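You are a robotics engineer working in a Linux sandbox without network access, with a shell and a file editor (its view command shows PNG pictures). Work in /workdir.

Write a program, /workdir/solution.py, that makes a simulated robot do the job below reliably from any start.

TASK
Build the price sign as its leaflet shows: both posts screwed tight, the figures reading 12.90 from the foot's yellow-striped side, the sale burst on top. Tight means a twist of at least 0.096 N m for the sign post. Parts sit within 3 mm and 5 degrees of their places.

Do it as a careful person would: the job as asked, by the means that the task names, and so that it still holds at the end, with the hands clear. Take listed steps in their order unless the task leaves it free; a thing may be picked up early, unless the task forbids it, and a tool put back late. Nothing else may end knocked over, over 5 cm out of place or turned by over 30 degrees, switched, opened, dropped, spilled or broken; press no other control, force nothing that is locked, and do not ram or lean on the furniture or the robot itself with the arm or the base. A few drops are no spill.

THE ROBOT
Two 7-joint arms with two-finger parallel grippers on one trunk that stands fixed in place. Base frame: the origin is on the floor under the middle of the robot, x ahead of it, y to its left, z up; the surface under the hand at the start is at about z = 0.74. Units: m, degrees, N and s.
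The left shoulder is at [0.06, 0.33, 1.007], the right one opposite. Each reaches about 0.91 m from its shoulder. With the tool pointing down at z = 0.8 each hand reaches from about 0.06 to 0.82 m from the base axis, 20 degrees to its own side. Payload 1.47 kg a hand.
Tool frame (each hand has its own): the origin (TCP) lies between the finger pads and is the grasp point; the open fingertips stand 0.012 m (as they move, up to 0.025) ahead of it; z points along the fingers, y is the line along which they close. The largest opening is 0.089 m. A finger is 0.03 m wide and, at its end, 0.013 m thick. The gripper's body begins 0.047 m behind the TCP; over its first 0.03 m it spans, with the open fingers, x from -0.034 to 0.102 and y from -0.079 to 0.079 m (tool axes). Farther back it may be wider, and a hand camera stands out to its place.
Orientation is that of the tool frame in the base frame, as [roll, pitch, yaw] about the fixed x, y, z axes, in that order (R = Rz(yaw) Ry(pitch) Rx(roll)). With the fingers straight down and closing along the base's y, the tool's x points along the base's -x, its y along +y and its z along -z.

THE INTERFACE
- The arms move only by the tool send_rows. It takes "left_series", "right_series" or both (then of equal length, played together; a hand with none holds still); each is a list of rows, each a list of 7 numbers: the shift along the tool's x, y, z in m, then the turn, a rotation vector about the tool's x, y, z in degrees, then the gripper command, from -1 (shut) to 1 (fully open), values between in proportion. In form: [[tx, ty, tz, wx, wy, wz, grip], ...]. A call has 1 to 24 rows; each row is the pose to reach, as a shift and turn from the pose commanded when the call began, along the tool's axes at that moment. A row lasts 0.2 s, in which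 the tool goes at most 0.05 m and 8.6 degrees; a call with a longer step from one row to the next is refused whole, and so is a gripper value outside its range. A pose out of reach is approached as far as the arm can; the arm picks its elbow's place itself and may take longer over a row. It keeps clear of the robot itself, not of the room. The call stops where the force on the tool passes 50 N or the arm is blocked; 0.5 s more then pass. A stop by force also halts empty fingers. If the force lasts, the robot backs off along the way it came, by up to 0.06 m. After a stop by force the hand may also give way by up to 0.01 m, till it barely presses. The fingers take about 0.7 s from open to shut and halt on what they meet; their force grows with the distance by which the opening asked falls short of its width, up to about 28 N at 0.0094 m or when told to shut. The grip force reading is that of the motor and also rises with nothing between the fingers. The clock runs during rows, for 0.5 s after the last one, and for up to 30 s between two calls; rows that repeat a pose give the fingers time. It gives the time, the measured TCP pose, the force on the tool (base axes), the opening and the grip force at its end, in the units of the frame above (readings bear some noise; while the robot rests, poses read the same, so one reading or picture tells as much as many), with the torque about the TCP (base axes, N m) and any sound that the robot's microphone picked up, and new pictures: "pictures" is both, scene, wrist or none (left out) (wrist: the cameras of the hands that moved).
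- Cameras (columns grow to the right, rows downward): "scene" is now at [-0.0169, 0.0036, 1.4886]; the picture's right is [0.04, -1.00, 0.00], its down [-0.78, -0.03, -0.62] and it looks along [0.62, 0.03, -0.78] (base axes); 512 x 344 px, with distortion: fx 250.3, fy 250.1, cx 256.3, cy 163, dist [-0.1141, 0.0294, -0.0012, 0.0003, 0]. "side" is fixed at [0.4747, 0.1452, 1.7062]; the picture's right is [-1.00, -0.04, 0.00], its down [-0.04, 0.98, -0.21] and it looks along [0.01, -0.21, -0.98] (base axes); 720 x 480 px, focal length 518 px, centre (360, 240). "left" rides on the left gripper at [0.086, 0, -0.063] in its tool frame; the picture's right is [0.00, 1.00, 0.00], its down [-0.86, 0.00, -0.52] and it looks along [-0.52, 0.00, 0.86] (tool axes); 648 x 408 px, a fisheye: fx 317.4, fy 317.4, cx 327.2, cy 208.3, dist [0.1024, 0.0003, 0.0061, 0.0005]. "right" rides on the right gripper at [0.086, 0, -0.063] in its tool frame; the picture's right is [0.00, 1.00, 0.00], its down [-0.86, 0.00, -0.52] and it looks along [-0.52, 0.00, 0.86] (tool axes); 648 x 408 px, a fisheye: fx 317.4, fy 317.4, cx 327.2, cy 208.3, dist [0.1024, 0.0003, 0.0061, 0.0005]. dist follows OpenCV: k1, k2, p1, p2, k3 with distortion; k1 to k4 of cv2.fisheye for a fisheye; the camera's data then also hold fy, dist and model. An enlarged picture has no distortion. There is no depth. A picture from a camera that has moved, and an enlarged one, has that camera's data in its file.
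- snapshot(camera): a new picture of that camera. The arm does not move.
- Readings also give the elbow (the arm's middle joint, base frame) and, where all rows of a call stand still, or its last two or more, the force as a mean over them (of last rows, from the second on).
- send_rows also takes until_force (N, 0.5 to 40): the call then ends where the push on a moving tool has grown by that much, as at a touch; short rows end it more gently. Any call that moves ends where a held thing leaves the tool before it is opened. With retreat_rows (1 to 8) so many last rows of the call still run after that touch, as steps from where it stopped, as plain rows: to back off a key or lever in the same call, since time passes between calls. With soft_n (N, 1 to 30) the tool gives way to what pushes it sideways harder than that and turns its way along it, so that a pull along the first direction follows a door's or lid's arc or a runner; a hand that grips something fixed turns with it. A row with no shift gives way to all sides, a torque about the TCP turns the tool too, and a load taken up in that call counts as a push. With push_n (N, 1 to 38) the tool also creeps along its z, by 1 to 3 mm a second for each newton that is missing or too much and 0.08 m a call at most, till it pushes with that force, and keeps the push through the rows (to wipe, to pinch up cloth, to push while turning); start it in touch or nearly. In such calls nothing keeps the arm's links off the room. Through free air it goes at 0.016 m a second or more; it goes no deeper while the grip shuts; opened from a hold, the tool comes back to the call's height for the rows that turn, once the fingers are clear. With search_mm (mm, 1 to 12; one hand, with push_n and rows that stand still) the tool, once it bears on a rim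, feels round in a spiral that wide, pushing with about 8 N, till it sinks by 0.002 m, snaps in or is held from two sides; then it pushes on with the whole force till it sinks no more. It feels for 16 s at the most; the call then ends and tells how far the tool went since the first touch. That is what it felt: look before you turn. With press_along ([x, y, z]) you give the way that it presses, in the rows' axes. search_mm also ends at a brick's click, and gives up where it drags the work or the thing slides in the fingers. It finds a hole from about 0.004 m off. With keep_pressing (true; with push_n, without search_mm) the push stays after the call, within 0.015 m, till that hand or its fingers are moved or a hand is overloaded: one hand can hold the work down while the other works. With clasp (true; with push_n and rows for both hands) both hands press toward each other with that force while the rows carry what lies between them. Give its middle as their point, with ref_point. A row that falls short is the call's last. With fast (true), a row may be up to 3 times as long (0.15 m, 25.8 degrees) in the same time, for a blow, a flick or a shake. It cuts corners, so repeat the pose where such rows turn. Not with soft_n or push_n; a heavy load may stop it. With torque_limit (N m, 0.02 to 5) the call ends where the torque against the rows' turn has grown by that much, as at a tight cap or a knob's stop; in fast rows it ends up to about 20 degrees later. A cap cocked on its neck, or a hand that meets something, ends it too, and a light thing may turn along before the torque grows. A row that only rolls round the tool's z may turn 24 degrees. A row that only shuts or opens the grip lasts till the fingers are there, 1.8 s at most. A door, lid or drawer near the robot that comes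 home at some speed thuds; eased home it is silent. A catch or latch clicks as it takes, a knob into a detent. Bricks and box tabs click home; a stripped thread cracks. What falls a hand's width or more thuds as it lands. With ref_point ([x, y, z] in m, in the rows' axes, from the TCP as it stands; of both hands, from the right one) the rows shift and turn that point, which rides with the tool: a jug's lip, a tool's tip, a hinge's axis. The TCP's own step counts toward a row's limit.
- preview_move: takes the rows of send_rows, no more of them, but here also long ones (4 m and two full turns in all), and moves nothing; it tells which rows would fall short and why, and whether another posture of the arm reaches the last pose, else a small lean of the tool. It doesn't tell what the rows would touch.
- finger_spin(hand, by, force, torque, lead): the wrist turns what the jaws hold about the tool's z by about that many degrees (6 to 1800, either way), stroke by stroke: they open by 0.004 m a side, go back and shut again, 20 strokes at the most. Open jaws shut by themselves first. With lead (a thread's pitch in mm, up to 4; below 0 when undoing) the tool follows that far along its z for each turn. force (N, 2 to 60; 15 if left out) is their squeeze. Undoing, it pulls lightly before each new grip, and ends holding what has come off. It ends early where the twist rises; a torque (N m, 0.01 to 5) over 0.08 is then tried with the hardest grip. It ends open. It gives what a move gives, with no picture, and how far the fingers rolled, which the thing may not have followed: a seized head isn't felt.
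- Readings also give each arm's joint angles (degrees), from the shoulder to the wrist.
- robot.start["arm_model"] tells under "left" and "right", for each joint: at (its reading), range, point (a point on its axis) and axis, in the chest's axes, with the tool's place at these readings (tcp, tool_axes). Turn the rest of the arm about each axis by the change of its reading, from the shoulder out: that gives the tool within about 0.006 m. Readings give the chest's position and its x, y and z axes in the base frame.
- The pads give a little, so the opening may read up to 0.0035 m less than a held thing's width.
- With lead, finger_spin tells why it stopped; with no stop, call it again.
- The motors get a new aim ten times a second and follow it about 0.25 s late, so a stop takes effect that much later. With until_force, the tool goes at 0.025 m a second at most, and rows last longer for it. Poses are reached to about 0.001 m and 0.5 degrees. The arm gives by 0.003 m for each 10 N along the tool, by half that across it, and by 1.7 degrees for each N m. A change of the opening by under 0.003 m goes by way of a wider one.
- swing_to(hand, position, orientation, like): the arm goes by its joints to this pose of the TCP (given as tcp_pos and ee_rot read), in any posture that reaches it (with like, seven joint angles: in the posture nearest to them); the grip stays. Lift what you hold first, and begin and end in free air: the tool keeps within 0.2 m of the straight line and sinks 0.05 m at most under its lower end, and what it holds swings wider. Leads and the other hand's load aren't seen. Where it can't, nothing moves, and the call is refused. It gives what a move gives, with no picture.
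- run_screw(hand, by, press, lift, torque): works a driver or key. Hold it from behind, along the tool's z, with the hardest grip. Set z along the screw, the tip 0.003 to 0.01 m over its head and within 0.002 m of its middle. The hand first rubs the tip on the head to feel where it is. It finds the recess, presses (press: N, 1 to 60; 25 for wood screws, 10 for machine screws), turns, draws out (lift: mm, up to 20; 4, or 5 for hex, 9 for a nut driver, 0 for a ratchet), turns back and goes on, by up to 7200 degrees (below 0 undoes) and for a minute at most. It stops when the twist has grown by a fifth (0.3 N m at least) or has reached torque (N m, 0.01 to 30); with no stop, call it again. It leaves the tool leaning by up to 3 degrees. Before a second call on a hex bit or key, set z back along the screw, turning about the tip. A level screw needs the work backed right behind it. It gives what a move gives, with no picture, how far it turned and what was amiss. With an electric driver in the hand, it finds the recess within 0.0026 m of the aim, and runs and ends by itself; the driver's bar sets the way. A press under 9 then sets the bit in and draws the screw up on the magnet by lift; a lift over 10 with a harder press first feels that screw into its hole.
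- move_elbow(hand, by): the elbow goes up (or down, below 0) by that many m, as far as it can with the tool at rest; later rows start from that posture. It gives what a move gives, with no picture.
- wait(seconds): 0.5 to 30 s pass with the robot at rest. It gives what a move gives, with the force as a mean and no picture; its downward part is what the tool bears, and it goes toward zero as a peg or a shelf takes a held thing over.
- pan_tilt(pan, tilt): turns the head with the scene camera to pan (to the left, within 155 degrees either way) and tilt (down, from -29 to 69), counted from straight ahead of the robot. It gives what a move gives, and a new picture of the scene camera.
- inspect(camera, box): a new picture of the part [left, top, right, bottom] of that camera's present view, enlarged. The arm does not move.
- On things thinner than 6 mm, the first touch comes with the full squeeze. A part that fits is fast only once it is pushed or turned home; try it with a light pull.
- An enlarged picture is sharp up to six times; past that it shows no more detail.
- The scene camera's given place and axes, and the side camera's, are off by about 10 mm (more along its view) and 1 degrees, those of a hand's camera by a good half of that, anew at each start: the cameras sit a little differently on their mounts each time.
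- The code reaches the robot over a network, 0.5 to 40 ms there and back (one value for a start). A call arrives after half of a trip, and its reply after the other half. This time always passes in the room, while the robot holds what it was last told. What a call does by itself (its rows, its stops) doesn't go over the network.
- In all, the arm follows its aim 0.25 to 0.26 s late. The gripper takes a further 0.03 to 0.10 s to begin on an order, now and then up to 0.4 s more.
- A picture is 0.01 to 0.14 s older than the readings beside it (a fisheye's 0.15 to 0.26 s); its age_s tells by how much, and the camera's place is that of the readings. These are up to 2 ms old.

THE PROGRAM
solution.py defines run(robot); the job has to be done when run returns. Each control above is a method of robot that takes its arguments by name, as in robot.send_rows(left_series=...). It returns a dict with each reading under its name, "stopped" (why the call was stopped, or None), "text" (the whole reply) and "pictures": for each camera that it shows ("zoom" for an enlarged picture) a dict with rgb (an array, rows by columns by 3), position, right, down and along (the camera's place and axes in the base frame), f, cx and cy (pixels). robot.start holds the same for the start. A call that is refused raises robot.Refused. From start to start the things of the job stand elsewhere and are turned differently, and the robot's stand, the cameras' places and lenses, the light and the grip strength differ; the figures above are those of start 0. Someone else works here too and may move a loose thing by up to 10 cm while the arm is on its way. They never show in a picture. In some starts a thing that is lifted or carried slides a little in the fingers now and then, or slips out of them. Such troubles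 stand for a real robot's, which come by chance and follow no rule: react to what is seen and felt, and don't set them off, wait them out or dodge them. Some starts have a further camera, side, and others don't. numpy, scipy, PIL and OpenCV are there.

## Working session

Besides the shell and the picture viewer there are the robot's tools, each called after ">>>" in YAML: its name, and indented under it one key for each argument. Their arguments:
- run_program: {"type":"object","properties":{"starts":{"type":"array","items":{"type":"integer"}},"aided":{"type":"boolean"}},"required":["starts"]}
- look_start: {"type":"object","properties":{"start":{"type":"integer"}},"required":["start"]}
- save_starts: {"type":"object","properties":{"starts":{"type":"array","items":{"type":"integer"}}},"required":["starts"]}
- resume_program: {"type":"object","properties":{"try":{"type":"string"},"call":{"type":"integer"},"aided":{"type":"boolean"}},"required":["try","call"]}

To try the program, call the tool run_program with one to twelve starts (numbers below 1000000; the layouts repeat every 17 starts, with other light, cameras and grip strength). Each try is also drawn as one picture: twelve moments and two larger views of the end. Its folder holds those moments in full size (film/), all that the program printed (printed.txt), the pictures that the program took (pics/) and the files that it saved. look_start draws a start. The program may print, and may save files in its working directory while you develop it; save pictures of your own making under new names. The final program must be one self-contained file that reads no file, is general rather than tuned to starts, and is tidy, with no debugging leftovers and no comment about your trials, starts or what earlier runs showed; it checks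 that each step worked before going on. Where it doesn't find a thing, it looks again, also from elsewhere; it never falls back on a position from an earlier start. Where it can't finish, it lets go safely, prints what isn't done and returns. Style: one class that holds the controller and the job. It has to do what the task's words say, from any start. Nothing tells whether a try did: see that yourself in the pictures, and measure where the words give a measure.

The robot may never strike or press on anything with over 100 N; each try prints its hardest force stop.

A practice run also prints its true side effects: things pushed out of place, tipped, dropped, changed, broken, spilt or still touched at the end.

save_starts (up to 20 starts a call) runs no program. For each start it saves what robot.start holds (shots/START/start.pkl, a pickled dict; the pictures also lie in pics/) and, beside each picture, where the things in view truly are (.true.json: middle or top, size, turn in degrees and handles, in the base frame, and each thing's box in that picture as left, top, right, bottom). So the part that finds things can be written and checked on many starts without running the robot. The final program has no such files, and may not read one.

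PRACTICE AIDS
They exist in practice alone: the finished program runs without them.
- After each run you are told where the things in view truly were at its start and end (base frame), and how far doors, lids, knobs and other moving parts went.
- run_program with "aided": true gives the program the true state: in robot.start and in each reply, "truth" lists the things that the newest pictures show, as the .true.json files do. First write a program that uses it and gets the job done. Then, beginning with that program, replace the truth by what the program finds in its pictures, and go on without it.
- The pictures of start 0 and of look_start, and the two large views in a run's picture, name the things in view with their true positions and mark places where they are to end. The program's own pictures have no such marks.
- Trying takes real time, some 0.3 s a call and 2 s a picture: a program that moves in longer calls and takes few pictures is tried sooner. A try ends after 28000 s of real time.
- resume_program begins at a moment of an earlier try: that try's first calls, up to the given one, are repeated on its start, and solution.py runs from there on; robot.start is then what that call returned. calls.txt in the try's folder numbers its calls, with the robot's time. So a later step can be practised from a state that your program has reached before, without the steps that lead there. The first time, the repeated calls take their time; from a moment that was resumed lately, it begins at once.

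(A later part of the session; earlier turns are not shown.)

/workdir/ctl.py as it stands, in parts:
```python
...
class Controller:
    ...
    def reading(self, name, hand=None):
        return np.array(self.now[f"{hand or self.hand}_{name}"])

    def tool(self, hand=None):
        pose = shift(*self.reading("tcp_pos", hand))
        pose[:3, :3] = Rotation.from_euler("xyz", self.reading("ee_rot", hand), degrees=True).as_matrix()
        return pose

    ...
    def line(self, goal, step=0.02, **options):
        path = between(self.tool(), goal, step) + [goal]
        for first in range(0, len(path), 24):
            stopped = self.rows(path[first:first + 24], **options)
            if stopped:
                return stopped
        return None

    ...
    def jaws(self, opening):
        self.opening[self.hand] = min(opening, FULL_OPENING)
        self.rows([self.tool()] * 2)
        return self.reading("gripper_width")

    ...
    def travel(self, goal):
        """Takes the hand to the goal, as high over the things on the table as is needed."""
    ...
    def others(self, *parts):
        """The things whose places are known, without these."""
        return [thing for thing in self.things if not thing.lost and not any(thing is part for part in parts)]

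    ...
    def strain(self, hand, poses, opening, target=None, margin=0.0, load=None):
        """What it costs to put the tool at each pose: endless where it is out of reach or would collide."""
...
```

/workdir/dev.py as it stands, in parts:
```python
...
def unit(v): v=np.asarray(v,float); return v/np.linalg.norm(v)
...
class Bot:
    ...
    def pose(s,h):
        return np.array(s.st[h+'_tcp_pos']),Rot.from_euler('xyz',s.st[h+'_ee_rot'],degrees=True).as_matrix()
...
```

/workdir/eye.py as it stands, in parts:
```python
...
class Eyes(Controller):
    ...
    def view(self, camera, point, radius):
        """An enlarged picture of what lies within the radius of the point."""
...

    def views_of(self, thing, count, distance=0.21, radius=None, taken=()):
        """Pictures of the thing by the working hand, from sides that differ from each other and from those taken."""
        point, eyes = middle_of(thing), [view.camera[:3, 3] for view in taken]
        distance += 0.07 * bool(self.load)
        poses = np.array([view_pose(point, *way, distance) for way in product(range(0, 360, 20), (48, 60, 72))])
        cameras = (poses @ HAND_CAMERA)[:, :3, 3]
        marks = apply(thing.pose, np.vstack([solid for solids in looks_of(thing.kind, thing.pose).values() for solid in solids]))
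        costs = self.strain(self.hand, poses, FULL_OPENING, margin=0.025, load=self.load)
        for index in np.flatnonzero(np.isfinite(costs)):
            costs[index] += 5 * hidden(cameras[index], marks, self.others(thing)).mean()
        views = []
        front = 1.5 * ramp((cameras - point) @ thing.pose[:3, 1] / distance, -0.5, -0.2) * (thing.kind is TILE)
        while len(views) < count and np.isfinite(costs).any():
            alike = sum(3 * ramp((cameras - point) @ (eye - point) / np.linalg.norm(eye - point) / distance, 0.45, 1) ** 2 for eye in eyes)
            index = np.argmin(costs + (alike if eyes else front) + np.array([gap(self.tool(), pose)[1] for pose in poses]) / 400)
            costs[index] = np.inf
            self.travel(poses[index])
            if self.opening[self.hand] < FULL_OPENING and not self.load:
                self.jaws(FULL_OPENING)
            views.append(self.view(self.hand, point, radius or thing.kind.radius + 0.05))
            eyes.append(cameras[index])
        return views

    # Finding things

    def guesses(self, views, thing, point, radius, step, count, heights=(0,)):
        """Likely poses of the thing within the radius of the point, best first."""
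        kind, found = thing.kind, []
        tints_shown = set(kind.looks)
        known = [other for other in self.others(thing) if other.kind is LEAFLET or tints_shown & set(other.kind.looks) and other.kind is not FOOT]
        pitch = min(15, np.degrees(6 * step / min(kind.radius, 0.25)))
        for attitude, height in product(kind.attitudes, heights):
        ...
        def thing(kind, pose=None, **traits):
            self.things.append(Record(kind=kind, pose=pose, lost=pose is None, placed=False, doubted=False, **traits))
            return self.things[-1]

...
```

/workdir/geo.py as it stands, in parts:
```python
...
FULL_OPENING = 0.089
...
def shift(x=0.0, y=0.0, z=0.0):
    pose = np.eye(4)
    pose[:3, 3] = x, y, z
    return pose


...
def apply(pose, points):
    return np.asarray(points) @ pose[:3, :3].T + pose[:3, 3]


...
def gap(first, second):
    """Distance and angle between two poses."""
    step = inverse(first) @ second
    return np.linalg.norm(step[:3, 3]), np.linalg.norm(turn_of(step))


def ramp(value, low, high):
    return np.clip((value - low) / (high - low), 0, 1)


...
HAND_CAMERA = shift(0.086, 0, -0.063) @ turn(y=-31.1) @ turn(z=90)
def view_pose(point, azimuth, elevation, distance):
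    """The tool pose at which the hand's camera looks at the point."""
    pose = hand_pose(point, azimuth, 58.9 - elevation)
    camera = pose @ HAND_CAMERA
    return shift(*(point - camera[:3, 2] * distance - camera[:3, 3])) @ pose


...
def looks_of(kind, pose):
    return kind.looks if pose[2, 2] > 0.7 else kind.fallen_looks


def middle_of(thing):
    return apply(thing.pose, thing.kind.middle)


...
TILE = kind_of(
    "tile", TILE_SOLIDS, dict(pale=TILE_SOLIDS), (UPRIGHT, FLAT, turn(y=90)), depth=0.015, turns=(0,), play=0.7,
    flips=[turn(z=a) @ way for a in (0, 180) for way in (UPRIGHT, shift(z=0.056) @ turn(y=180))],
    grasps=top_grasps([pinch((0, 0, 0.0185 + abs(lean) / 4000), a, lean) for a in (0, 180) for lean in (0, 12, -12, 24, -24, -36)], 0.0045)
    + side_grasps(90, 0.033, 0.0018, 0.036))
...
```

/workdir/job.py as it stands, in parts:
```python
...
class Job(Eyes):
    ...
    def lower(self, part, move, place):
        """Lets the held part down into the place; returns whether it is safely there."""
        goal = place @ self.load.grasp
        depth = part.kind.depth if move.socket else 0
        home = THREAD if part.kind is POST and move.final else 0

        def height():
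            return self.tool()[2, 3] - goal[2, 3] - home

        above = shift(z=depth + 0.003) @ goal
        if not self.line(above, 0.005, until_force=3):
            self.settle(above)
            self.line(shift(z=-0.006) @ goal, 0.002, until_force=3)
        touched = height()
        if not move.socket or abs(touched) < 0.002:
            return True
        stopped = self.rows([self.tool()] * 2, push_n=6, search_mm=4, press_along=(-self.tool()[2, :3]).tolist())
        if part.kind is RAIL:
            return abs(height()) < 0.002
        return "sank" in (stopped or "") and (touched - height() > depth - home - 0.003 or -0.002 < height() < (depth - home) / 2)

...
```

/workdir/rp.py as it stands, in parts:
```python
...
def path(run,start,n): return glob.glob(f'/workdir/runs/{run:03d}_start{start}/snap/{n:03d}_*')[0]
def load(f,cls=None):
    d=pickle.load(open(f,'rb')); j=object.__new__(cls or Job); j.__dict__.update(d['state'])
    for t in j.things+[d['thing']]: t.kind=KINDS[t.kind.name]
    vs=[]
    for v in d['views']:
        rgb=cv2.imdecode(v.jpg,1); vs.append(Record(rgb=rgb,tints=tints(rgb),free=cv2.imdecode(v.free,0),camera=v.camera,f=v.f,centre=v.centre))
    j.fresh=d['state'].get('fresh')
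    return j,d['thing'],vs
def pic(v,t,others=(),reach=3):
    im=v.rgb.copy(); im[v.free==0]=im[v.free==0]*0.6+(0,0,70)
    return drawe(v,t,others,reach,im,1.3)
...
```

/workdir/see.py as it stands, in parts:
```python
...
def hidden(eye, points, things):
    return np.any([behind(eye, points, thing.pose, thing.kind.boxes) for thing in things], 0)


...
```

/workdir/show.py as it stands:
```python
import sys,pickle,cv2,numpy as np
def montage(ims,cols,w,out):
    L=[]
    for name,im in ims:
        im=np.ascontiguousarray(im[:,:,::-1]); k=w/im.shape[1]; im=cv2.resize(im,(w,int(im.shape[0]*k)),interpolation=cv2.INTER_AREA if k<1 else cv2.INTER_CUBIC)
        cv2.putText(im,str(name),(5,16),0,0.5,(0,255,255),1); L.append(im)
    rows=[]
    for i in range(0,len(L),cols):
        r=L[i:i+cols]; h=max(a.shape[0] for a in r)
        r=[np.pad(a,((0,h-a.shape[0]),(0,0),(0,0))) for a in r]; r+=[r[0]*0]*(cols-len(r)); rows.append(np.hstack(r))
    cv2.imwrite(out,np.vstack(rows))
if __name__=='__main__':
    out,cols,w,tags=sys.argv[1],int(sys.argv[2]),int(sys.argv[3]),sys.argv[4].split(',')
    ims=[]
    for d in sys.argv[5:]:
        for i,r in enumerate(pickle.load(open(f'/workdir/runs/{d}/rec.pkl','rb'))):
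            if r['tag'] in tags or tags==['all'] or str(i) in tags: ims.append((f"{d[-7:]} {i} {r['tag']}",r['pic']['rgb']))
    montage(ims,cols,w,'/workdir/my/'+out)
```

```bash
cd /workdir && cat > lg.sh <<'EOF'
#!/bin/bash
# lg.sh run start [from-pattern]
sed -e 's/; the commanded pose is now the measured one//' -e 's/ z\[-\?0.0, -\?0.0, 1.0\]//' -e 's/ tilt 0 z\[[^]]*\]//g' -e 's/the \(left\|right\) tool went since the first touch/went/' -e 's/stopped in row [0-9]* (\(left\|right\) hand)//' -e 's/  */ /g' runs/$(printf %03d $1)_start$2/log.txt | grep -v "shut 0\|strokes" | cut -c1-${3:-190}
EOF
chmod +x lg.sh; ./lg.sh 15 2 | tail -n +7; ./lg.sh 15 1 | tail -n +7 | head -22
```

```text
38 c27 [8] cal 1 right 7 [-3. -0.1 -3.5] [0.78, -0.34, 0.33] [0.98, 0.94, 0.96] | err [-0.1 -0.3 0.5] -0.1 | err [0.6 0.3 0.5] -0.5
72 c50 [13] cal 2 left 7 [-1.5 0.6 6.5] [-0.19, 0.03, 0.3] [0.98, 0.93, 0.89] | err [-0. -0.4 0.5] 0.0 | err [0.5 0.2 0.5] -0.4
72 c50 [14] spot leaflet [703.6 188. 740. ] yaw -41.0 z[0.0, -0.45, 0.89] 
72 c50 [14] spot burst in its stand [714. -28. 740.] yaw 135.0 
72 c50 [14] spot pair of posts [430. 236. 740.] yaw 45.0 
82 c56 [15] exam 3 pair of posts l True 2 share 0.66 [428.8 238.4 740. ] yaw 45.1 
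89 c62 [15] exam 4 burst in its stand l True 2 share 0.95 [711.4 -30.8 740.1] yaw 135.2 z[0.0, 0.04, 1.0] 
94 c67 [32] rack {'0': (3, 0.91), '1': (2, 0.95), '2': (5, 0.84), '5': (0, 0.87), '7': (4, 0.95), '9': (1, 0.9)} head [-1.6 -3. -9.6] [0.8 0. 0.1]
118 c73 [33] exam 5 post l True 2 share 0.86 [401. 210.3 748. ] yaw 45.1 | err [0.3 0.2 0.5] 0.0
118 c73 [34] TAKE post left cost 0.0 final firm lean 0
138 c87 [34] conf 6 foot None share 0.97 moved 1.1 0.2 | err [-0.6 -1.3 0.5] 0.3
144 c93 [34] touch 18.4 above aim
144 c94 [34] ! send_rows ['went: [0.0003, 0.0004, -0.0076]', ': it sank and bears again, or is held from two sides']
147 c94 [34] lower post True off [-0.6 -1. 4.1]
228 c107 [35] exam 7 post l True 2 share 0.90 [566.8 186.7 757. ] yaw -37.7 | err [-0. -0.4 -0.5] 0.0
228 c107 [35] PLACED post
234 c113 [36] exam 8 post l True 2 share 0.71 [456.9 266.7 748. ] yaw 45.1 | err [-1. 0.6 0.5] 0.0
234 c113 [37] TAKE post left cost 0.0 final firm lean 0
257 c128 [38] conf 9 foot None share 0.98 moved 0.6 0.2 | err [ 0.2 -0. 0.5] 0.5
264 c134 [38] touch 9.9 above aim
264 c134 [38] lower post True off [-0.7 -0.3 3.9]
351 c147 [38] exam 10 post l True 2 share 0.87 [661.4 113.2 757. ] yaw -37.5 | err [ 0.2 0.4 -0.5] 0.0
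351 c147 [38] PLACED post
360 c153 [39] exam 11 rail l True 2 share 0.94 [470.5 38.3 740. ] yaw 130.6 | err [0.6 0.2 0.5] -0.4
360 c153 [40] TAKE rail left cost 0.1 final firm lean 0
365 c157 [40] conf 12 rail None share 0.96 moved 0.3 0.0 | err [0.8 0. 0.5] -0.4
376 c167 [40] conf 13 foot None share 0.97 moved 0.3 0.2 | err [ 0.1 -0.3 0.5] 0.2
376 c168 [41] gauge 14 rail left True share 0.92 [-0.2 -0. -0. ] [-0. -0.3 0. ] | err [-0.2 -0.6 -0.7] 0.3
385 c175 [41] touch 15.8 above aim
385 c176 [41] ! send_rows ['went: [-0.0012, -0.0003, -0.0004]']
403 c176 [41] lower rail True off [ 0.6 0.4 -0.6]
414 c185 [42] exam 15 rail l True 2 share 0.92 [613.6 149.6 827. ] yaw 142.5 | err [-0.7 -0. -0.5] 0.5
414 c185 [42] PLACED rail
423 c191 [43] exam 16 tile1 l True 2 share 0.94 [412.7 -7. 748. ] yaw -44.9 | err [ 0.5 0.5 -0. ] 0.1
423 c191 [43] TAKE tile1 left cost 0.6 final firm lean 12
445 c208 [44] conf 17 foot None share 0.98 moved 1.1 0.2 | err [-0.5 -1.1 0.5] 0.0
445 c209 [44] conf 18 rail None share 0.98 moved 0.3 0.5 | err [-0. -0.4 -0.5] 0.5
458 c216 [44] touch 20.4 above aim
458 c217 [44] ! send_rows ['went: [0.0008, -0.0002, -0.0123]', ': it sank and bears again, or is held from two sides']
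461 c217 [44] lower tile1 True off [1.8 0.1 0.8]
473 c227 [45] exam 19 tile1 l True 2 share 0.75 [551. 197.5 842. ] yaw -37.5 | err [-0.3 0.5 0. ] 0.5
473 c227 [45] PLACED tile1
484 c233 [46] exam 20 tile2 l True 2 share 0.89 [ 554.8 -149.1 748. ] yaw -44.9 z[-0.0, -0.01, 1.0] | err [ 0.6 0.7 -0. ] 0.1
484 c233 [46] TAKE tile2 left cost 0.0 final firm lean 0
507 c250 [47] conf 21 foot None share 0.97 moved 0.8 0.1 | err [-0.4 -0.4 0.5] 0.2
507 c251 [47] conf 22 rail None share 0.97 moved 0.2 0.4 | err [ 0.4 0.5 -0.5] 0.6
516 c258 [47] touch 6.3 above aim
516 c258 [47] lower tile2 True off [ 0.4 -0.4 0.3]
532 c271 [51] exam 23 tile2 l True 3 share 0.65 [586. 170.4 842. ] yaw -37.4 z[0.0, 0.04, 1.0] | err [ 0.5 -0.2 0. ] -0.4 tilt 3 z[0.842, 0.898]
532 c271 [51] PLACED tile2
544 c277 [52] exam 24 tile9 l True 2 share 0.93 [365.3 40.6 748. ] yaw -44.9 | err [-0.2 0.6 0. ] 0.1
544 c277 [52] TAKE tile9 left cost 0.0 final firm lean 0
564 c294 [53] conf 25 foot None share 0.98 moved 0.4 0.0 | err [-0.7 -0.6 0.5] 0.2
564 c295 [53] conf 26 rail None share 0.94 moved 0.5 0.5 | err [ 0.6 0.2 -0.5] 0.6
572 c301 [53] touch 6.8 above aim
572 c301 [53] lower tile9 True off [ 0.3 -0.2 0.8]
589 c314 [57] exam 27 tile9 l True 3 share 0.70 [639.9 128.9 842. ] yaw -37.4 z[0.0, 0.04, 1.0] | err [0.2 0.1 0. ] 0.6 tilt 3 z[0.842, 0.898]
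589 c314 [57] PLACED tile9
602 c320 [58] exam 28 tile0 l True 2 share 0.94 [459.6 -54. 748. ] yaw -44.9 | err [-0.2 -0.3 -0. ] 0.1
602 c320 [58] TAKE tile0 left cost 0.0 final firm lean 0
622 c337 [59] conf 29 foot None share 0.97 moved 0.0 0.1 | err [-0.7 -0.6 0.5] 0.1
622 c338 [59] conf 30 rail None share 0.91 moved 0.5 0.6 | err [-0.3 -0.4 -0.5] 0.6
631 c344 [59] touch 6.7 above aim
631 c344 [59] lower tile0 True off [-1.1 -0.6 0.7]
650 c357 [63] exam 31 tile0 l True 3 share 0.70 [675.6 100.6 842. ] yaw -37.4 z[0.0, 0.03, 1.0] | err [0.1 0. 0. ] -0.4 tilt 3 z[0.842, 0.898]
650 c357 [63] PLACED tile0
666 c366 [70] exam 32 burst l True 3 share 0.95 [712. -30.7 748.1] yaw 135.2 z[-0.0, 0.04, 1.0] | err [ 0.2 -0.1 0.5] 0.2 tilt 2 z[0.748, 0.877]
666 c366 [71] TAKE burst left cost 0.4 final firm lean 15
695 c383 [71] conf 33 foot None share 0.98 moved 0.7 0.1 | err [-0. -0.6 0.5] 0.2
695 c384 [71] conf 34 rail None share 0.76 moved 0.5 0.4 | err [-0.1 0.4 -0.5] -0.4
705 c390 [71] touch 6.7 above aim
705 c390 [71] lower burst True off [-0.6 -0.7 0.7]
717 c400 [73] exam 35 burst l True 2 share 0.94 [613.7 150.2 842. ] yaw 142.6 z[-0.0, -0.02, 1.0] | err [-0.6 -0.4 -0.5] -0.4 tilt 1 z[0.842, 0.971]
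717 c400 [73] PLACED burst
724 c402 [73] END []
33 c21 [7] cal 1 right 5 [-2.2 4.1 -1.7] [-0.51, 0.45, 0.24] [0.99, 0.94, 0.93] | err [-0.2 0.1 0.5] 0.2 | err [-0.5 -0.1 0.5] 0.6
69 c44 [11] cal 2 left 7 [-4.3 -2.2 7.6] [0.94, 0.18, 0.38] [0.98, 0.83, 0.88] | err [ 0.2 -0.3 0.5] -0.1 | err [-0.4 0.3 0.5] 0.3
69 c44 [12] spot leaflet [838.8 196. 740. ] yaw -41.0 z[0.0, -0.45, 0.89] 
69 c44 [12] spot burst in its stand [856.4 -28. 740. ] yaw 135.0 
69 c44 [12] spot pair of posts [568.4 238.4 740. ] yaw 45.0 
79 c50 [13] exam 3 pair of posts l True 2 share 0.95 [570.8 238.1 740. ] yaw 44.9 
83 c52 [13] exam 4 burst in its stand r False 0 [856.4 -28. 740. ] yaw 135.0 
84 c54 [13] exam 5 burst in its stand l False 0 [854.8 -26.4 740. ] yaw 135.0 
84 c54 [13] exam 6 burst in its stand r False 0 [854. -27.2 740. ] yaw 135.0 
99 c63 [15] exam 7 burst in its stand r False 3 share 0.01 [583.6 146.4 740. ] yaw 120.0 
107 c69 [15] exam 8 burst in its stand l False 0 [856.4 -28. 740. ] yaw 135.0 
170 c123 [21] EXC Traceback (most recent call last):
 File "/workdir/devjob.py", line 98, in go
 try: f()
 ~^^
 File "/workdir/job.py", line 309, in build
 self.survey()
 ~~~~~~~~~~~^^
 File "/workdir/eye.py", line 150, in survey
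 self.locate(found)
 ~~~~~~~~~~~^^^^^^^
 File "/workdir/eye.py", line 249, in locate
```

```bash
cd /workdir && cat > ed.py <<'EOF'
def sub(f,a,b,n=1):
    s=open(f).read(); assert s.count(a)>=1,(f,a); assert n is None or s.count(a)==n,(f,a,s.count(a)); open(f,'w').write(s.replace(a,b))
def swap(f,start,end,new):
    s=open(f).read(); i=s.index(start); j=s.index(end,i+1) if end else len(s); open(f,'w').write(s[:i]+new+s[j:])
EOF
python - <<'EOF'
import sys; sys.path.insert(0,'/workdir')
from ed import *
swap('eye.py','    def views_of','    # Finding things','''    def views_of(self, thing, count, distance=0.21, radius=None, taken=()):
        """Pictures of the thing by the working hand, from sides that differ from each other and from those taken."""
        point, views = middle_of(thing), []
        ways = np.array(list(product(range(0, 360, 20), (32, 47, 60, 72), (0, 0.07, 0.15))))
        poses = np.array([view_pose(point, azimuth, elevation, distance + extra) for azimuth, elevation, extra in ways])
        cameras = (poses @ HAND_CAMERA)[:, :3, 3]
        sights = unit(cameras - point)
        marks = apply(thing.pose, np.vstack([solid for solids in looks_of(thing.kind, thing.pose).values() for solid in solids]))
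        costs = self.strain(self.hand, poses, self.reading("gripper_width") if self.load else FULL_OPENING, margin=0.025, load=self.load)
        costs += 14 * ways[:, 2] + 0.7 * (ways[:, 1] < 40)
        for index in np.flatnonzero(np.isfinite(costs)):
            costs[index] += 5 * hidden(cameras[index], marks, self.others(thing)).mean()
        while len(views) < count and np.isfinite(costs).any():
            alike = [3 * ramp(sights @ unit(view.camera[:3, 3] - point), 0.45, 1) ** 2 for view in [*taken, *views]]
            front = 1.5 * ramp(sights @ thing.pose[:3, 1], -0.5, -0.2) * (thing.kind is TILE and not alike)
            index = np.argmin(costs + sum(alike) + front + np.array([gap(self.tool(), pose)[1] for pose in poses]) / 400)
            costs[index] = np.inf
            self.travel(poses[index])
            if self.opening[self.hand] < FULL_OPENING and not self.load:
                self.jaws(FULL_OPENING)
            views.append(self.view(self.hand, point, radius or thing.kind.radius + 0.05))
        return views

''')
sub('geo.py','def ramp(','''def unit(vectors):
    return vectors / np.linalg.norm(vectors, axis=-1, keepdims=True)


def ramp(''')
sub('geo.py','play=0.7','play=2.0')
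sub('job.py','''        touched = height()
''','''        if 0.002 < height() < depth - home - 0.002:
            self.line(shift(z=-0.006) @ goal, 0.002, until_force=6)
        touched = height()
''')
EOF
python -c "import devjob"
```

```text
(no output)
```

>>> run_program:
  starts: [1,38,41,45,50,39]
  aided: true

```text
start 1: the program ran to its end; ended at 936 s after 495 calls; force stops 0; side effects: none; picture: runs/016_start1/film.png
truly, at the start (base frame, m): sign foot middle [0.718, 0.163, 0.754], turned -55.0 degrees; figure rail middle [0.605, 0.07, 0.759], turned 151.0 degrees; figure one tile middle [0.554, -0.007, 0.776], turned -45.0 degrees; figure two tile middle [0.696, -0.149, 0.776], turned -45.0 degrees; figure nine tile middle [0.506, 0.04, 0.776], turned -45.0 degrees; figure zero tile middle [0.601, -0.054, 0.776], turned -45.0 degrees; sale burst middle [0.855, -0.029, 0.812], turned -45.0 degrees; sign post middle [0.542, 0.21, 0.789], turned -45.0 degrees; sign post middle [0.599, 0.267, 0.789], turned -45.0 degrees; figure five tile middle [0.459, 0.088, 0.776], turned -45.0 degrees; figure seven tile middle [0.648, -0.102, 0.776], turned -45.0 degrees
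truly, at the end (base frame, m): sign foot middle [0.638, 0.108, 0.754], turned -7.0 degrees; figure rail middle [0.638, 0.108, 0.847], turned 173.0 degrees; figure one tile middle [0.561, 0.116, 0.87], turned -7.0 degrees; figure two tile middle [0.604, 0.11, 0.87], turned -7.0 degrees; figure nine tile middle [0.671, 0.103, 0.87], turned -8.0 degrees; figure zero tile middle [0.715, 0.097, 0.87], turned -7.0 degrees; sale burst middle [0.638, 0.109, 0.907], turned -7.0 degrees; sign post middle [0.579, 0.115, 0.799], turned 122.0 degrees; sign post middle [0.698, 0.1, 0.799], turned 121.0 degrees
truly, parts that move: pink tray left inner wall turns from 90 (shut) to 0 (open) degrees: 0 at the start, 0 to 0 on the way, 0 at the end; pink tray left wall top turns from 90 (shut) to 0 (open) degrees: 0 at the start, 0 to 0 on the way, 0 at the end; pink tray left front ear turns from 90 (shut) to 0 (open) degrees: 0 at the start, 0 to 0 on the way, 0 at the end; pink tray left outer wall turns from 90 (shut) to 0 (open) degrees: 0 at the start, 0 to 0 on the way, 0 at the end; pink tray left back ear turns from 90 (shut) to 0 (open) degrees: 0 at the start, 0 to 0 on the way, 0 at the end

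start 38: the program ran to its end; ended at 1642 s after 957 calls; force stops 0; side effects: sg one is still touched; picture: runs/016_start38/film.png
truly, at the start (base frame, m): sign foot middle [0.709, 0.167, 0.754], turned -37.0 degrees; figure rail middle [0.699, -0.025, 0.759], turned -67.0 degrees; figure one tile middle [0.554, -0.007, 0.776], turned -45.0 degrees; figure two tile middle [0.696, -0.149, 0.776], turned -45.0 degrees; figure nine tile middle [0.506, 0.04, 0.776], turned -45.0 degrees; figure zero tile middle [0.601, -0.054, 0.776], turned -45.0 degrees; sale burst middle [0.855, -0.029, 0.812], turned -45.0 degrees; sign post middle [0.542, 0.21, 0.789], turned -45.0 degrees; sign post middle [0.599, 0.267, 0.789], turned -45.0 degrees; figure five tile middle [0.459, 0.088, 0.776], turned -45.0 degrees; figure seven tile middle [0.648, -0.102, 0.776], turned -45.0 degrees
truly, at the end (base frame, m): sign foot middle [0.658, 0.101, 0.754], turned 10.0 degrees; figure rail middle [0.652, 0.122, 0.776], turned 99.0 degrees; figure one tile middle [0.248, 0.356, 1.053], turned 59.0 degrees; figure two tile middle [0.657, 0.089, 0.8], turned 99.0 degrees; figure nine tile middle [0.703, 0.188, 0.742], turned 125.0 degrees; figure zero tile middle [0.601, -0.054, 0.776], turned -45.0 degrees; sale burst middle [0.855, -0.029, 0.812], turned -45.0 degrees; sign post middle [0.717, 0.112, 0.799], turned 15.0 degrees; sign post middle [0.599, 0.091, 0.799], turned -40.0 degrees
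truly, parts that move: pink tray left inner wall turns from 90 (shut) to 0 (open) degrees: 0 at the start, 0 to 0 on the way, 0 at the end; pink tray left wall top turns from 90 (shut) to 0 (open) degrees: 0 at the start, 0 to 0 on the way, 0 at the end; pink tray left front ear turns from 90 (shut) to 0 (open) degrees: 0 at the start, 0 to 0 on the way, 0 at the end; pink tray left outer wall turns from 90 (shut) to 0 (open) degrees: 0 at the start, 0 to 0 on the way, 0 at the end; pink tray left back ear turns from 90 (shut) to 0 (open) degrees: 0 at the start, 0 to 0 on the way, 0 at the end

start 41: the program ran to its end; ended at 777 s after 404 calls; force stops 0; side effects: none; picture: runs/016_start41/film.png
truly, at the start (base frame, m): sign foot middle [0.676, 0.051, 0.754], turned -60.0 degrees; figure rail middle [0.551, -0.017, 0.759], turned -57.0 degrees; figure one tile middle [0.483, -0.078, 0.776], turned -45.0 degrees; figure two tile middle [0.625, -0.22, 0.776], turned -45.0 degrees; figure nine tile middle [0.436, -0.03, 0.776], turned -45.0 degrees; figure zero tile middle [0.53, -0.125, 0.776], turned -45.0 degrees; sale burst middle [0.784, -0.099, 0.812], turned -45.0 degrees; sign post middle [0.472, 0.139, 0.789], turned -45.0 degrees; sign post middle [0.528, 0.196, 0.789], turned -45.0 degrees; figure seven tile middle [0.578, -0.172, 0.776], turned -45.0 degrees; figure five tile middle [0.388, 0.017, 0.776], turned -45.0 degrees
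truly, at the end (base frame, m): sign foot middle [0.644, 0.099, 0.754], turned -58.0 degrees; figure rail middle [0.644, 0.099, 0.847], turned -58.0 degrees; figure one tile middle [0.602, 0.165, 0.87], turned -58.0 degrees; figure two tile middle [0.626, 0.128, 0.87], turned -58.0 degrees; figure nine tile middle [0.662, 0.07, 0.87], turned -58.0 degrees; figure zero tile middle [0.684, 0.033, 0.87], turned -58.0 degrees; sale burst middle [0.643, 0.099, 0.907], turned -57.0 degrees; sign post middle [0.612, 0.15, 0.799], turned 68.0 degrees; sign post middle [0.675, 0.048, 0.799], turned 65.0 degrees
truly, parts that move: pink tray left inner wall turns from 90 (shut) to 0 (open) degrees: 0 at the start, 0 to 0 on the way, 0 at the end; pink tray left wall top turns from 90 (shut) to 0 (open) degrees: 0 at the start, 0 to 0 on the way, 0 at the end; pink tray left front ear turns from 90 (shut) to 0 (open) degrees: 0 at the start, 0 to 0 on the way, 0 at the end; pink tray left outer wall turns from 90 (shut) to 0 (open) degrees: 0 at the start, 0 to 0 on the way, 0 at the end; pink tray left back ear turns from 90 (shut) to 0 (open) degrees: 0 at the start, 0 to 0 on the way, 0 at the end

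start 45: the program ran to its end; ended at 434 s after 197 calls; force stops 0; side effects: sg foot on the floor; sg post0 on the floor; picture: runs/016_start45/film.png
truly, at the start (base frame, m): sign foot middle [0.689, 0.127, 0.754], turned 142.0 degrees; figure rail middle [0.645, 0.013, 0.759], turned 125.0 degrees; figure one tile middle [0.518, -0.042, 0.776], turned -45.0 degrees; figure two tile middle [0.661, -0.184, 0.776], turned -45.0 degrees; figure nine tile middle [0.471, 0.005, 0.776], turned -45.0 degrees; figure zero tile middle [0.566, -0.09, 0.776], turned -45.0 degrees; sale burst middle [0.82, -0.064, 0.812], turned -45.0 degrees; sign post middle [0.507, 0.175, 0.789], turned -45.0 degrees; sign post middle [0.564, 0.231, 0.789], turned -45.0 degrees; figure five tile middle [0.424, 0.052, 0.776], turned -45.0 degrees; figure seven tile middle [0.613, -0.137, 0.776], turned -45.0 degrees
truly, at the end (base frame, m): sign foot middle [0.408, 0.496, 0.043], turned -60.0 degrees; figure rail middle [0.539, 0.111, 0.759], turned -26.0 degrees; figure one tile middle [0.519, -0.041, 0.776], turned -45.0 degrees; figure two tile middle [0.661, -0.184, 0.776], turned -45.0 degrees; figure nine tile middle [0.471, 0.006, 0.776], turned -45.0 degrees; figure zero tile middle [0.566, -0.09, 0.776], turned -45.0 degrees; sale burst middle [0.82, -0.064, 0.812], turned -45.0 degrees; sign post middle [0.343, 0.528, 0.028], turned -31.0 degrees; sign post middle [0.564, 0.231, 0.789], turned -45.0 degrees
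truly, parts that move: pink tray left inner wall turns from 90 (shut) to 0 (open) degrees: 0 at the start, 0 to 0 on the way, 0 at the end; pink tray left wall top turns from 90 (shut) to 0 (open) degrees: 0 at the start, 0 to 0 on the way, 0 at the end; pink tray left front ear turns from 90 (shut) to 0 (open) degrees: 0 at the start, 0 to 0 on the way, 0 at the end; pink tray left outer wall turns from 90 (shut) to 0 (open) degrees: 0 at the start, 0 to 0 on the way, 0 at the end; pink tray left back ear turns from 90 (shut) to 0 (open) degrees: 0 at the start, 0 to 0 on the way, 0 at the end
EXC Mishap('the post slipped out of the fingers')

start 50: the program ran to its end; ended at 922 s after 518 calls; force stops 0; side effects: none; picture: runs/016_start50/film.png
truly, at the start (base frame, m): sign foot middle [0.712, 0.024, 0.754], turned -35.0 degrees; figure rail middle [0.632, -0.061, 0.759], turned -53.0 degrees; figure one tile middle [0.518, -0.113, 0.776], turned -45.0 degrees; figure two tile middle [0.66, -0.255, 0.776], turned -45.0 degrees; figure nine tile middle [0.471, -0.066, 0.776], turned -45.0 degrees; figure zero tile middle [0.566, -0.16, 0.776], turned -45.0 degrees; sale burst middle [0.82, -0.135, 0.812], turned -45.0 degrees; sign post middle [0.507, 0.104, 0.789], turned -45.0 degrees; sign post middle [0.564, 0.161, 0.789], turned -45.0 degrees; figure five tile middle [0.424, -0.018, 0.776], turned -45.0 degrees; figure seven tile middle [0.613, -0.208, 0.776], turned -45.0 degrees
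truly, at the end (base frame, m): sign foot middle [0.613, -0.008, 0.754], turned 0.0 degrees; figure rail middle [0.613, -0.008, 0.847], turned -1.0 degrees; figure one tile middle [0.535, -0.007, 0.87], turned -1.0 degrees; figure two tile middle [0.579, -0.008, 0.87], turned -1.0 degrees; figure nine tile middle [0.646, -0.009, 0.87], turned 0.0 degrees; figure zero tile middle [0.691, -0.009, 0.87], turned -1.0 degrees; sale burst middle [0.613, -0.009, 0.907], turned -1.0 degrees; sign post middle [0.553, -0.007, 0.799], turned -157.0 degrees; sign post middle [0.673, -0.008, 0.799], turned 97.0 degrees
truly, parts that move: pink tray left inner wall turns from 90 (shut) to 0 (open) degrees: 0 at the start, 0 to 0 on the way, 0 at the end; pink tray left wall top turns from 90 (shut) to 0 (open) degrees: 0 at the start, 0 to 0 on the way, 0 at the end; pink tray left front ear turns from 90 (shut) to 0 (open) degrees: 0 at the start, 0 to 0 on the way, 0 at the end; pink tray left outer wall turns from 90 (shut) to 0 (open) degrees: 0 at the start, 0 to 0 on the way, 0 at the end; pink tray left back ear turns from 90 (shut) to 0 (open) degrees: 0 at the start, 0 to 0 on the way, 0 at the end

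start 39: the program ran to its end; ended at 696 s after 365 calls; force stops 0; side effects: none; picture: runs/016_start39/film.png
truly, at the start (base frame, m): sign foot middle [0.633, 0.057, 0.754], turned 105.0 degrees; figure rail middle [0.537, -0.015, 0.759], turned 136.0 degrees; figure one tile middle [0.483, -0.078, 0.776], turned -45.0 degrees; figure two tile middle [0.625, -0.22, 0.776], turned -45.0 degrees; figure nine tile middle [0.436, -0.03, 0.776], turned -45.0 degrees; figure zero tile middle [0.53, -0.125, 0.776], turned -45.0 degrees; sale burst middle [0.784, -0.099, 0.812], turned -45.0 degrees; sign post middle [0.472, 0.139, 0.789], turned -45.0 degrees; sign post middle [0.528, 0.196, 0.789], turned -45.0 degrees; figure seven tile middle [0.578, -0.172, 0.776], turned -45.0 degrees; figure five tile middle [0.388, 0.017, 0.776], turned -45.0 degrees
truly, at the end (base frame, m): sign foot middle [0.632, 0.057, 0.754], turned 105.0 degrees; figure rail middle [0.633, 0.057, 0.847], turned -75.0 degrees; figure one tile middle [0.653, -0.018, 0.87], turned 105.0 degrees; figure two tile middle [0.644, 0.025, 0.87], turned 105.0 degrees; figure nine tile middle [0.626, 0.091, 0.87], turned 105.0 degrees; figure zero tile middle [0.614, 0.133, 0.87], turned 105.0 degrees; sale burst middle [0.634, 0.058, 0.907], turned -75.0 degrees; sign post middle [0.648, -0.001, 0.799], turned 75.0 degrees; sign post middle [0.617, 0.115, 0.799], turned 24.0 degrees
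truly, parts that move: pink tray left inner wall turns from 90 (shut) to 0 (open) degrees: 0 at the start, 0 to 0 on the way, 0 at the end; pink tray left wall top turns from 90 (shut) to 0 (open) degrees: 0 at the start, 0 to 0 on the way, 0 at the end; pink tray left front ear turns from 90 (shut) to 0 (open) degrees: 0 at the start, 0 to 0 on the way, 0 at the end; pink tray left outer wall turns from 90 (shut) to 0 (open) degrees: 0 at the start, 0 to 0 on the way, 0 at the end; pink tray left back ear turns from 90 (shut) to 0 (open) degrees: 0 at the start, 0 to 0 on the way, 0 at the end
```

```bash
cd /workdir && ./lg.sh 16 45 | tail -n +12 | head -60
```

```text
90 c56 [16] exam 3 pair of posts l True 2 share 0.70 [535.5 203.3 740. ] yaw 45.1 
103 c62 [16] exam 4 burst in its stand l True 2 share 0.85 [817.6 -66.1 740.1] yaw 135.1 z[0.0, 0.04, 1.0] 
108 c67 [35] rack {'0': (3, 0.92), '1': (2, 0.93), '2': (5, 0.88), '5': (0, 0.89), '7': (4, 0.91), '9': (1, 0.89)} head [-1.8 -1.8 -3.8] [-0. 0.2 1.3]
108 c67 [51] PULL inf 0.7176343205235292 ('left', array([-65. , -37.5, 0. ]), np.True_, np.float64(5.0))
148 c73 [55] exam 5 rail r True 2 share 0.96 [644.8 13.5 740. ] yaw -55.3 | err [-0.5 0.1 0.5] -0.3
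148 c73 [57] TAKE rail right cost 5.1 rest [500. 80. 740.] yaw 135.0 side lean 0
155 c77 [57] conf 6 rail None share 0.96 moved 0.9 0.0 | err [0.4 0.1 0.5] -0.4
164 c85 [58] gauge 7 rail right True share 0.94 [-0.7 0. -1.2] [0. 0.6 0. ] | err [-0. 0.4 -1.3] 0.6
172 c89 [59] gauge 8 rail right True share 0.95 [-0.4 0. -0.6] [0. 0.3 0. ] | err [-0.8 0.3 -2. ] 0.2 tilt 1 z[0.782, 0.823]
179 c94 [59] touch 5.3 above aim
179 c94 [59] lower rail True off [ 0.2 0.5 -0.7]
182 c96 [71] PULL inf 0.7176343205235292 ('left', array([-65. , -37.5, 0. ]), np.False_, np.float64(3.5))
207 c103 [72] conf 9 foot None share 0.96 moved 0.3 0.0 | err [-0.2 -0.5 0.5] 0.0
233 c121 [73] exam 10 foot l True 2 share 0.98 [648.6 109.8 740. ] yaw 115.7 | err [-0.5 -0.4 0.5] -0.3
240 c127 [74] exam 11 post l True 2 share 0.81 [507.1 175.1 748. ] yaw 45.1 | err [ 0.1 -0.1 0.5] 0.0
240 c127 [75] TAKE post left cost -0.0 final firm lean 0
257 c140 [75] conf 12 foot None share 0.98 moved 0.6 0.1 | err [ 0.1 -0.2 0.5] -0.3
265 c146 [75] touch 17.3 above aim
265 c147 [75] ! send_rows ['went: [-0.0049, -0.0014, -0.0002]', ': it sank and bears again, or is held from two sides']
278 c147 [75] lower post True off [3.4 4.6 3.6]
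370 c161 [76] exam 13 post l True 2 share 0.75 [669.1 54.6 756. ] yaw 145.7 | err [ 1.1 -0. -1.5] 0.0
384 c170 [81] exam 14 post l True 3 share 0.59 [669.8 54.4 756. ] yaw 0.0 | err [-0.2 0.4 -1.5] 0.0
384 c170 [82] TAKE post left cost 0.0 final firm lean 0
409 c184 [82] conf 15 foot the foot is not where it was share 0.00 moved 0.0 0.0 | err [109.7 -30.8 -38.5] -147.3 tilt 4 z[0.771, 0.814] <<<<<
409 c184 [82] MISHAP the foot is not where it was
426 c194 [87] exam 16 foot l False 3 share 0.01 [648.2 110.2 740. ] yaw 115.7 | err [ 6.5 -99.9 -53.5] -81.3 tilt 18 z[0.76, 0.856] <<<<<
434 c197 [87] EXC Traceback (most recent call last):
 File "/workdir/job.py", line 322, in build
 self.advance(part)
 ~~~~~~~~~~~~^^^^^^
 File "/workdir/job.py", line 262, in advance
 self.put(part, move)
 ~~~~~~~~^^^^^^^^^^^^
 File "/workdir/job.py", line 211, in put
 self.confirm(self.foot)
 ~~~~~~~~~~~~^^^^^^^^^^^
 File "/workdir/devjob.py", line 76, in confirm
 if r: raise r
 ^^^^^^^
 File "/workdir/devjob.py", line 72, in f
 try: super(Dev,s).confirm(t)
 ~~~~~~~~~~~~~~~~~~~~^^^
 File "/workdir/eye.py", line 259, in confirm
 raise Mishap(f"the {thing.kind.name} is not where it was")
geo.Mishap: the foot is not where it was

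During handling of the above exception, another exception occurred:

Traceback (most recent call last):
 File "/workdir/devjob.py", line 98, in go
 try: f()
 ~^^
 File "/workdir/job.py", line 325, in build
 self.recover()
 ~~~~~~~~~~~~^^
 File "/workdir/job.py", line 297, in recover
 self.locate(self.foot)
 ~~~~~~~~~~~^^^^^^^^^^^
 File "/workdir/eye.py", line 246, in locate
 for thing.pose in guesses:
```

```bash
cd /workdir && ./lg.sh 16 38 170 | tail -n +14 | grep -v "conf .* None" | head -90
```

```text
147 c85 [25] exam 5 burst in its stand l False 3 share 0.00 [574.8 134.4 740. ] yaw 142.5 
162 c94 [28] exam 6 burst in its stand l False 3 share 0.01 [622. 101.6 740. ] yaw 135.0 
178 c105 [31] exam 7 burst in its stand l False 3 share 0.01 [622. 106. 740.] yaw 135.0 
189 c114 [35] exam 8 burst in its stand l False 3 share 0.02 [572.4 138.8 740. ] yaw 142.5 
209 c123 [37] exam 9 burst in its stand l True 3 share 0.94 [853.1 -30.9 740.1] yaw 134.9 z[0.0, 0.04, 1.0] 
218 c128 [53] rack {'0': (3, 0.92), '1': (2, 0.95), '2': (5, 0.87), '5': (0, 0.88), '7': (4, 0.91), '9': (1, 0.88)} head [ 1.5 -0.1 -1.7] [0.1 0.6 0.3]
218 c128 [60] PULL inf 0.7247355011297513 ('left', array([ -67.5, -116.9, 0. ]), np.True_, np.float64(6.6))
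252 c134 [62] exam 10 rail l True 2 share 0.80 [699.2 -24.8 740. ] yaw -67.0 | err [-0.2 0.3 0.5] -0.0
252 c134 [63] TAKE rail left cost 5.6 rest [440. 20. 740.] yaw -45.0 firm lean 12
276 c151 [64] gauge 12 rail left True share 0.92 [ 0.7 -0. -0.8] [-0. 0.3 -0. ] | err [ 0.1 -0.5 -0.6] 0.2
285 c158 [64] touch 5.7 above aim
285 c158 [64] lower rail True off [ 0.4 -0.5 -0.3]
288 c160 [73] PULL inf 0.7247355011297513 ('left', array([ -67.5, -116.9, 0. ]), np.False_, np.float64(5.1))
329 c183 [75] exam 14 foot l True 2 share 0.98 [658.3 100.4 740. ] yaw 9.7 | err [ 0.2 -0.7 0.5] -0.3
341 c192 [80] exam 15 post l True 3 share 0.69 [598.6 266.6 748. ] yaw -135.4 | err [0.6 0. 0.5] 0.0
341 c192 [80] TAKE post left cost -0.0 final firm lean 0
372 c213 [81] touch 9.4 above aim
372 c213 [81] lower post True off [-0.4 -1. 3.4]
466 c227 [82] exam 17 post l True 2 share 0.72 [599. 90.8 757. ] yaw 9.8 | err [-0. -0.2 -0.5] 0.0
466 c227 [82] PLACED post
477 c236 [87] exam 18 post l True 3 share 0.68 [542.4 210. 748. ] yaw -135.4 | err [-0.3 0.3 0.5] 0.0
477 c236 [88] TAKE post left cost 0.2 final firm lean 0
505 c254 [88] touch 17.0 above aim
505 c255 [88] ! send_rows ['went: [-0.0005, 0.0003, -0.0001]', ': it sank and bears again, or is held from two sides']
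510 c255 [88] lower post True off [-1.1 -0.4 3.9]
594 c268 [89] exam 20 post l True 2 share 0.76 [717.5 111.4 757. ] yaw 9.5 | err [-0.4 0.5 -0.5] 0.0
594 c268 [89] PLACED post
604 c274 [90] exam 21 rail l True 2 share 0.87 [440.1 19.7 740. ] yaw -44.8 | err [ 0.3 -0.2 0.5] 0.2
604 c274 [91] TAKE rail left cost 0.1 final firm lean 0
622 c290 [92] gauge 24 rail left True share 0.92 [-0.8 -0. -0.7] [-0. 1.1 -0. ] | err [ 0.2 0.1 -0.2] 0.4 tilt 1 z[0.869, 0.91]
631 c297 [92] touch 12.3 above aim
633 c298 [92] touch 5.5 above aim
633 c298 [92] lower rail True off [ 0.5 -0. -0.5]
644 c307 [93] exam 25 rail l True 2 share 0.90 [659.1 100.5 827. ] yaw 9.7 | err [ 0.2 0.5 -0.5] -0.3
644 c307 [93] PLACED rail
652 c313 [94] exam 26 tile1 l True 2 share 0.95 [553.8 -6.9 748. ] yaw -45.0 z[-0.0, -0.01, 1.0] | err [-0.2 0.1 -0. ] -0.0
652 c313 [95] TAKE tile1 left cost 0.1 final firm lean 0
680 c336 [95] touch 18.5 above aim
681 c337 [95] touch 18.4 above aim
681 c338 [95] ! send_rows ['went: [-0.001, 0.0007, -0.0124]', ': it sank and bears again, or is held from two sides']
684 c338 [95] lower tile1 True off [-0.9 -0.3 -0.1]
698 c348 [97] exam 29 tile1 l True 2 share 0.83 [581.9 86.9 842. ] yaw 9.7 | err [-0.2 0.1 0. ] -0.3
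698 c348 [97] PLACED tile1
716 c356 [98] exam 30 tile2 r True 2 share 0.92 [ 696.3 -149.1 748. ] yaw -45.0 z[-0.0, -0.01, 1.0] | err [ 0.3 0.4 -0. ] -0.0
716 c356 [99] TAKE tile2 right cost 0.2 final firm lean 12
752 c381 [99] touch 6.6 above aim
752 c381 [99] lower tile2 True off [0.2 0.3 0.6]
768 c391 [100] exam 33 tile2 r True 2 share 0.83 [624.4 95.7 842. ] yaw 10.1 z[-0.0, 0.05, 1.0] | err [-0.3 0.2 -0. ] 0.1 tilt 4 z[0.842, 0.898]
768 c391 [100] PLACED tile2
782 c401 [102] exam 34 tile9 l True 2 share 0.93 [506.6 40.9 748. ] yaw -45.0 | err [-0.2 1. 0. ] -0.0
782 c401 [102] TAKE tile9 left cost 1.0 final firm lean 24
814 c426 [103] touch 9.8 above aim
816 c427 [103] touch 9.8 above aim
816 c428 [103] ! send_rows ['went: [-0.0001, 0.0012, -0.0003]']
833 c428 [103] lower tile9 False off [0.7 1.2 3.4]
841 c434 [103] gauge 37 tile9 scene False share 0.13 [-0. -0. 0.] [-0. 0. -0.] | err [2. 0.2 3. ] 0.2 tilt 1 z[0.911, 0.967] <<<<<
849 c439 [104] gauge 38 tile9 scene False share 0.00 [-0. -0. 0.] [-0. 0. -0.] | err [ 2.1 -0.1 2.8] 0.1 <<<<<
858 c444 [104] gauge 39 tile9 scene False share 0.04 [-0. -0. 0.] [-0. 0. -0.] | err [ 2.1 -0.5 3.5] 0.0 tilt 1 z[0.91, 0.966] <<<<<
865 c450 [105] conf 41 rail the rail is not where it was share 0.03 moved 0.0 0.0 | err [ -0.4 1.3 -30.5] -0.2 tilt 10 z[0.84, 0.913] <<<<<
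865 c450 [105] MISHAP the rail is not where it was
867 c452 [105] ! swing_to ['heard: thud']
880 c459 [106] exam 42 foot l True 2 share 0.76 [658.2 101.1 740. ] yaw 10.0 | err [0.2 0.1 0.5] -0.0
886 c465 [107] conf 44 rail the rail is not where it was share 0.00 moved 0.0 0.0 | err [ 3.4 -23.1 70.5] -84.1 <<<<<
886 c465 [107] MISHAP the rail is not where it was
901 c474 [108] exam 45 foot l True 2 share 0.74 [658.1 100.8 740. ] yaw 9.9 | err [ 0.1 -0.2 0.5] -0.1
908 c480 [109] conf 47 rail the rail is not where it was share 0.00 moved 0.0 0.0 | err [ 3.1 -23.2 70.5] -84.0 <<<<<
908 c480 [109] MISHAP the rail is not where it was
923 c489 [110] exam 48 foot l True 2 share 0.76 [658.2 100.9 740. ] yaw 9.9 | err [ 0.1 -0.2 0.5] -0.1
930 c495 [111] conf 50 rail the rail is not where it was share 0.00 moved 0.0 0.0 | err [ 3.6 -23.1 70.5] -84.0 <<<<<
930 c495 [111] MISHAP the rail is not where it was
944 c504 [112] exam 51 foot l True 2 share 0.77 [658.2 101. 740. ] yaw 10.0 | err [ 0.2 -0.1 0.5] 0.0
951 c510 [113] conf 53 rail the rail is not where it was share 0.00 moved 0.0 0.0 | err [ 3.4 -22.9 70.5] -84.0 <<<<<
951 c510 [113] MISHAP the rail is not where it was
966 c519 [114] exam 54 foot l True 2 share 0.76 [658.1 100.8 740. ] yaw 10.0 | err [ 0.1 -0.2 0.5] -0.0
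973 c525 [114] conf 56 rail the rail is not where it was share 0.00 moved 0.0 0.0 | err [ 3.4 -23. 70.5] -84.1 <<<<<
973 c525 [114] MISHAP the rail is not where it was
988 c534 [116] exam 57 foot l True 2 share 0.76 [658.5 101. 740. ] yaw 10.0 | err [ 0.5 -0.1 0.5] -0.0
995 c540 [117] conf 59 rail the rail is not where it was share 0.00 moved 0.0 0.0 | err [ 3.3 -23.3 70.5] -84.1 <<<<<
995 c540 [117] MISHAP the rail is not where it was
1010 c549 [118] exam 60 foot l True 2 share 0.76 [658.6 100.8 740. ] yaw 9.9 | err [ 0.6 -0.3 0.5] -0.1
1018 c555 [119] conf 62 rail the rail is not where it was share 0.00 moved 0.0 0.0 | err [ 3.4 -22.9 70.5] -84.0 <<<<<
1018 c555 [119] MISHAP the rail is not where it was
1032 c564 [121] exam 63 foot l True 2 share 0.76 [658.1 101. 740. ] yaw 9.9 | err [ 0.1 -0. 0.5] -0.1
1040 c570 [122] conf 65 rail the rail is not where it was share 0.00 moved 0.0 0.0 | err [ 3.2 -22.9 70.5] -84.0 <<<<<
1040 c570 [122] MISHAP the rail is not where it was
1055 c579 [124] exam 66 foot l True 2 share 0.76 [658.2 101. 740. ] yaw 9.9 | err [0.2 0. 0.5] -0.1
1063 c585 [125] conf 68 rail the rail is not where it was share 0.00 moved 0.0 0.0 | err [ 3.5 -23.3 70.5] -84.1 <<<<<
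1063 c585 [125] MISHAP the rail is not where it was
1078 c594 [127] exam 69 foot l True 2 share 0.76 [658.3 100.9 740. ] yaw 9.9 | err [ 0.2 -0.2 0.5] -0.1
1085 c600 [128] conf 71 rail the rail is not where it was share 0.00 moved 0.0 0.0 | err [ 3. -22.9 70.5] -84.1 <<<<<
```

```bash
cd /workdir && python - <<'EOF'
from rp import *
ims=[]
for r,s,n in [(16,38,35),(16,38,36),(16,38,37),(16,38,38),(16,38,39),(16,38,41),(15,2,18),(15,2,34)]:
    j,t,vs=load(path(r,s,n)); p=j.load.part
    for v in vs: ims.append((f'{s}:{n}',pic(v,p,j.others(p))))
montage(ims,4,450,'my/a.png')
EOF
```

```text
(no output)
```

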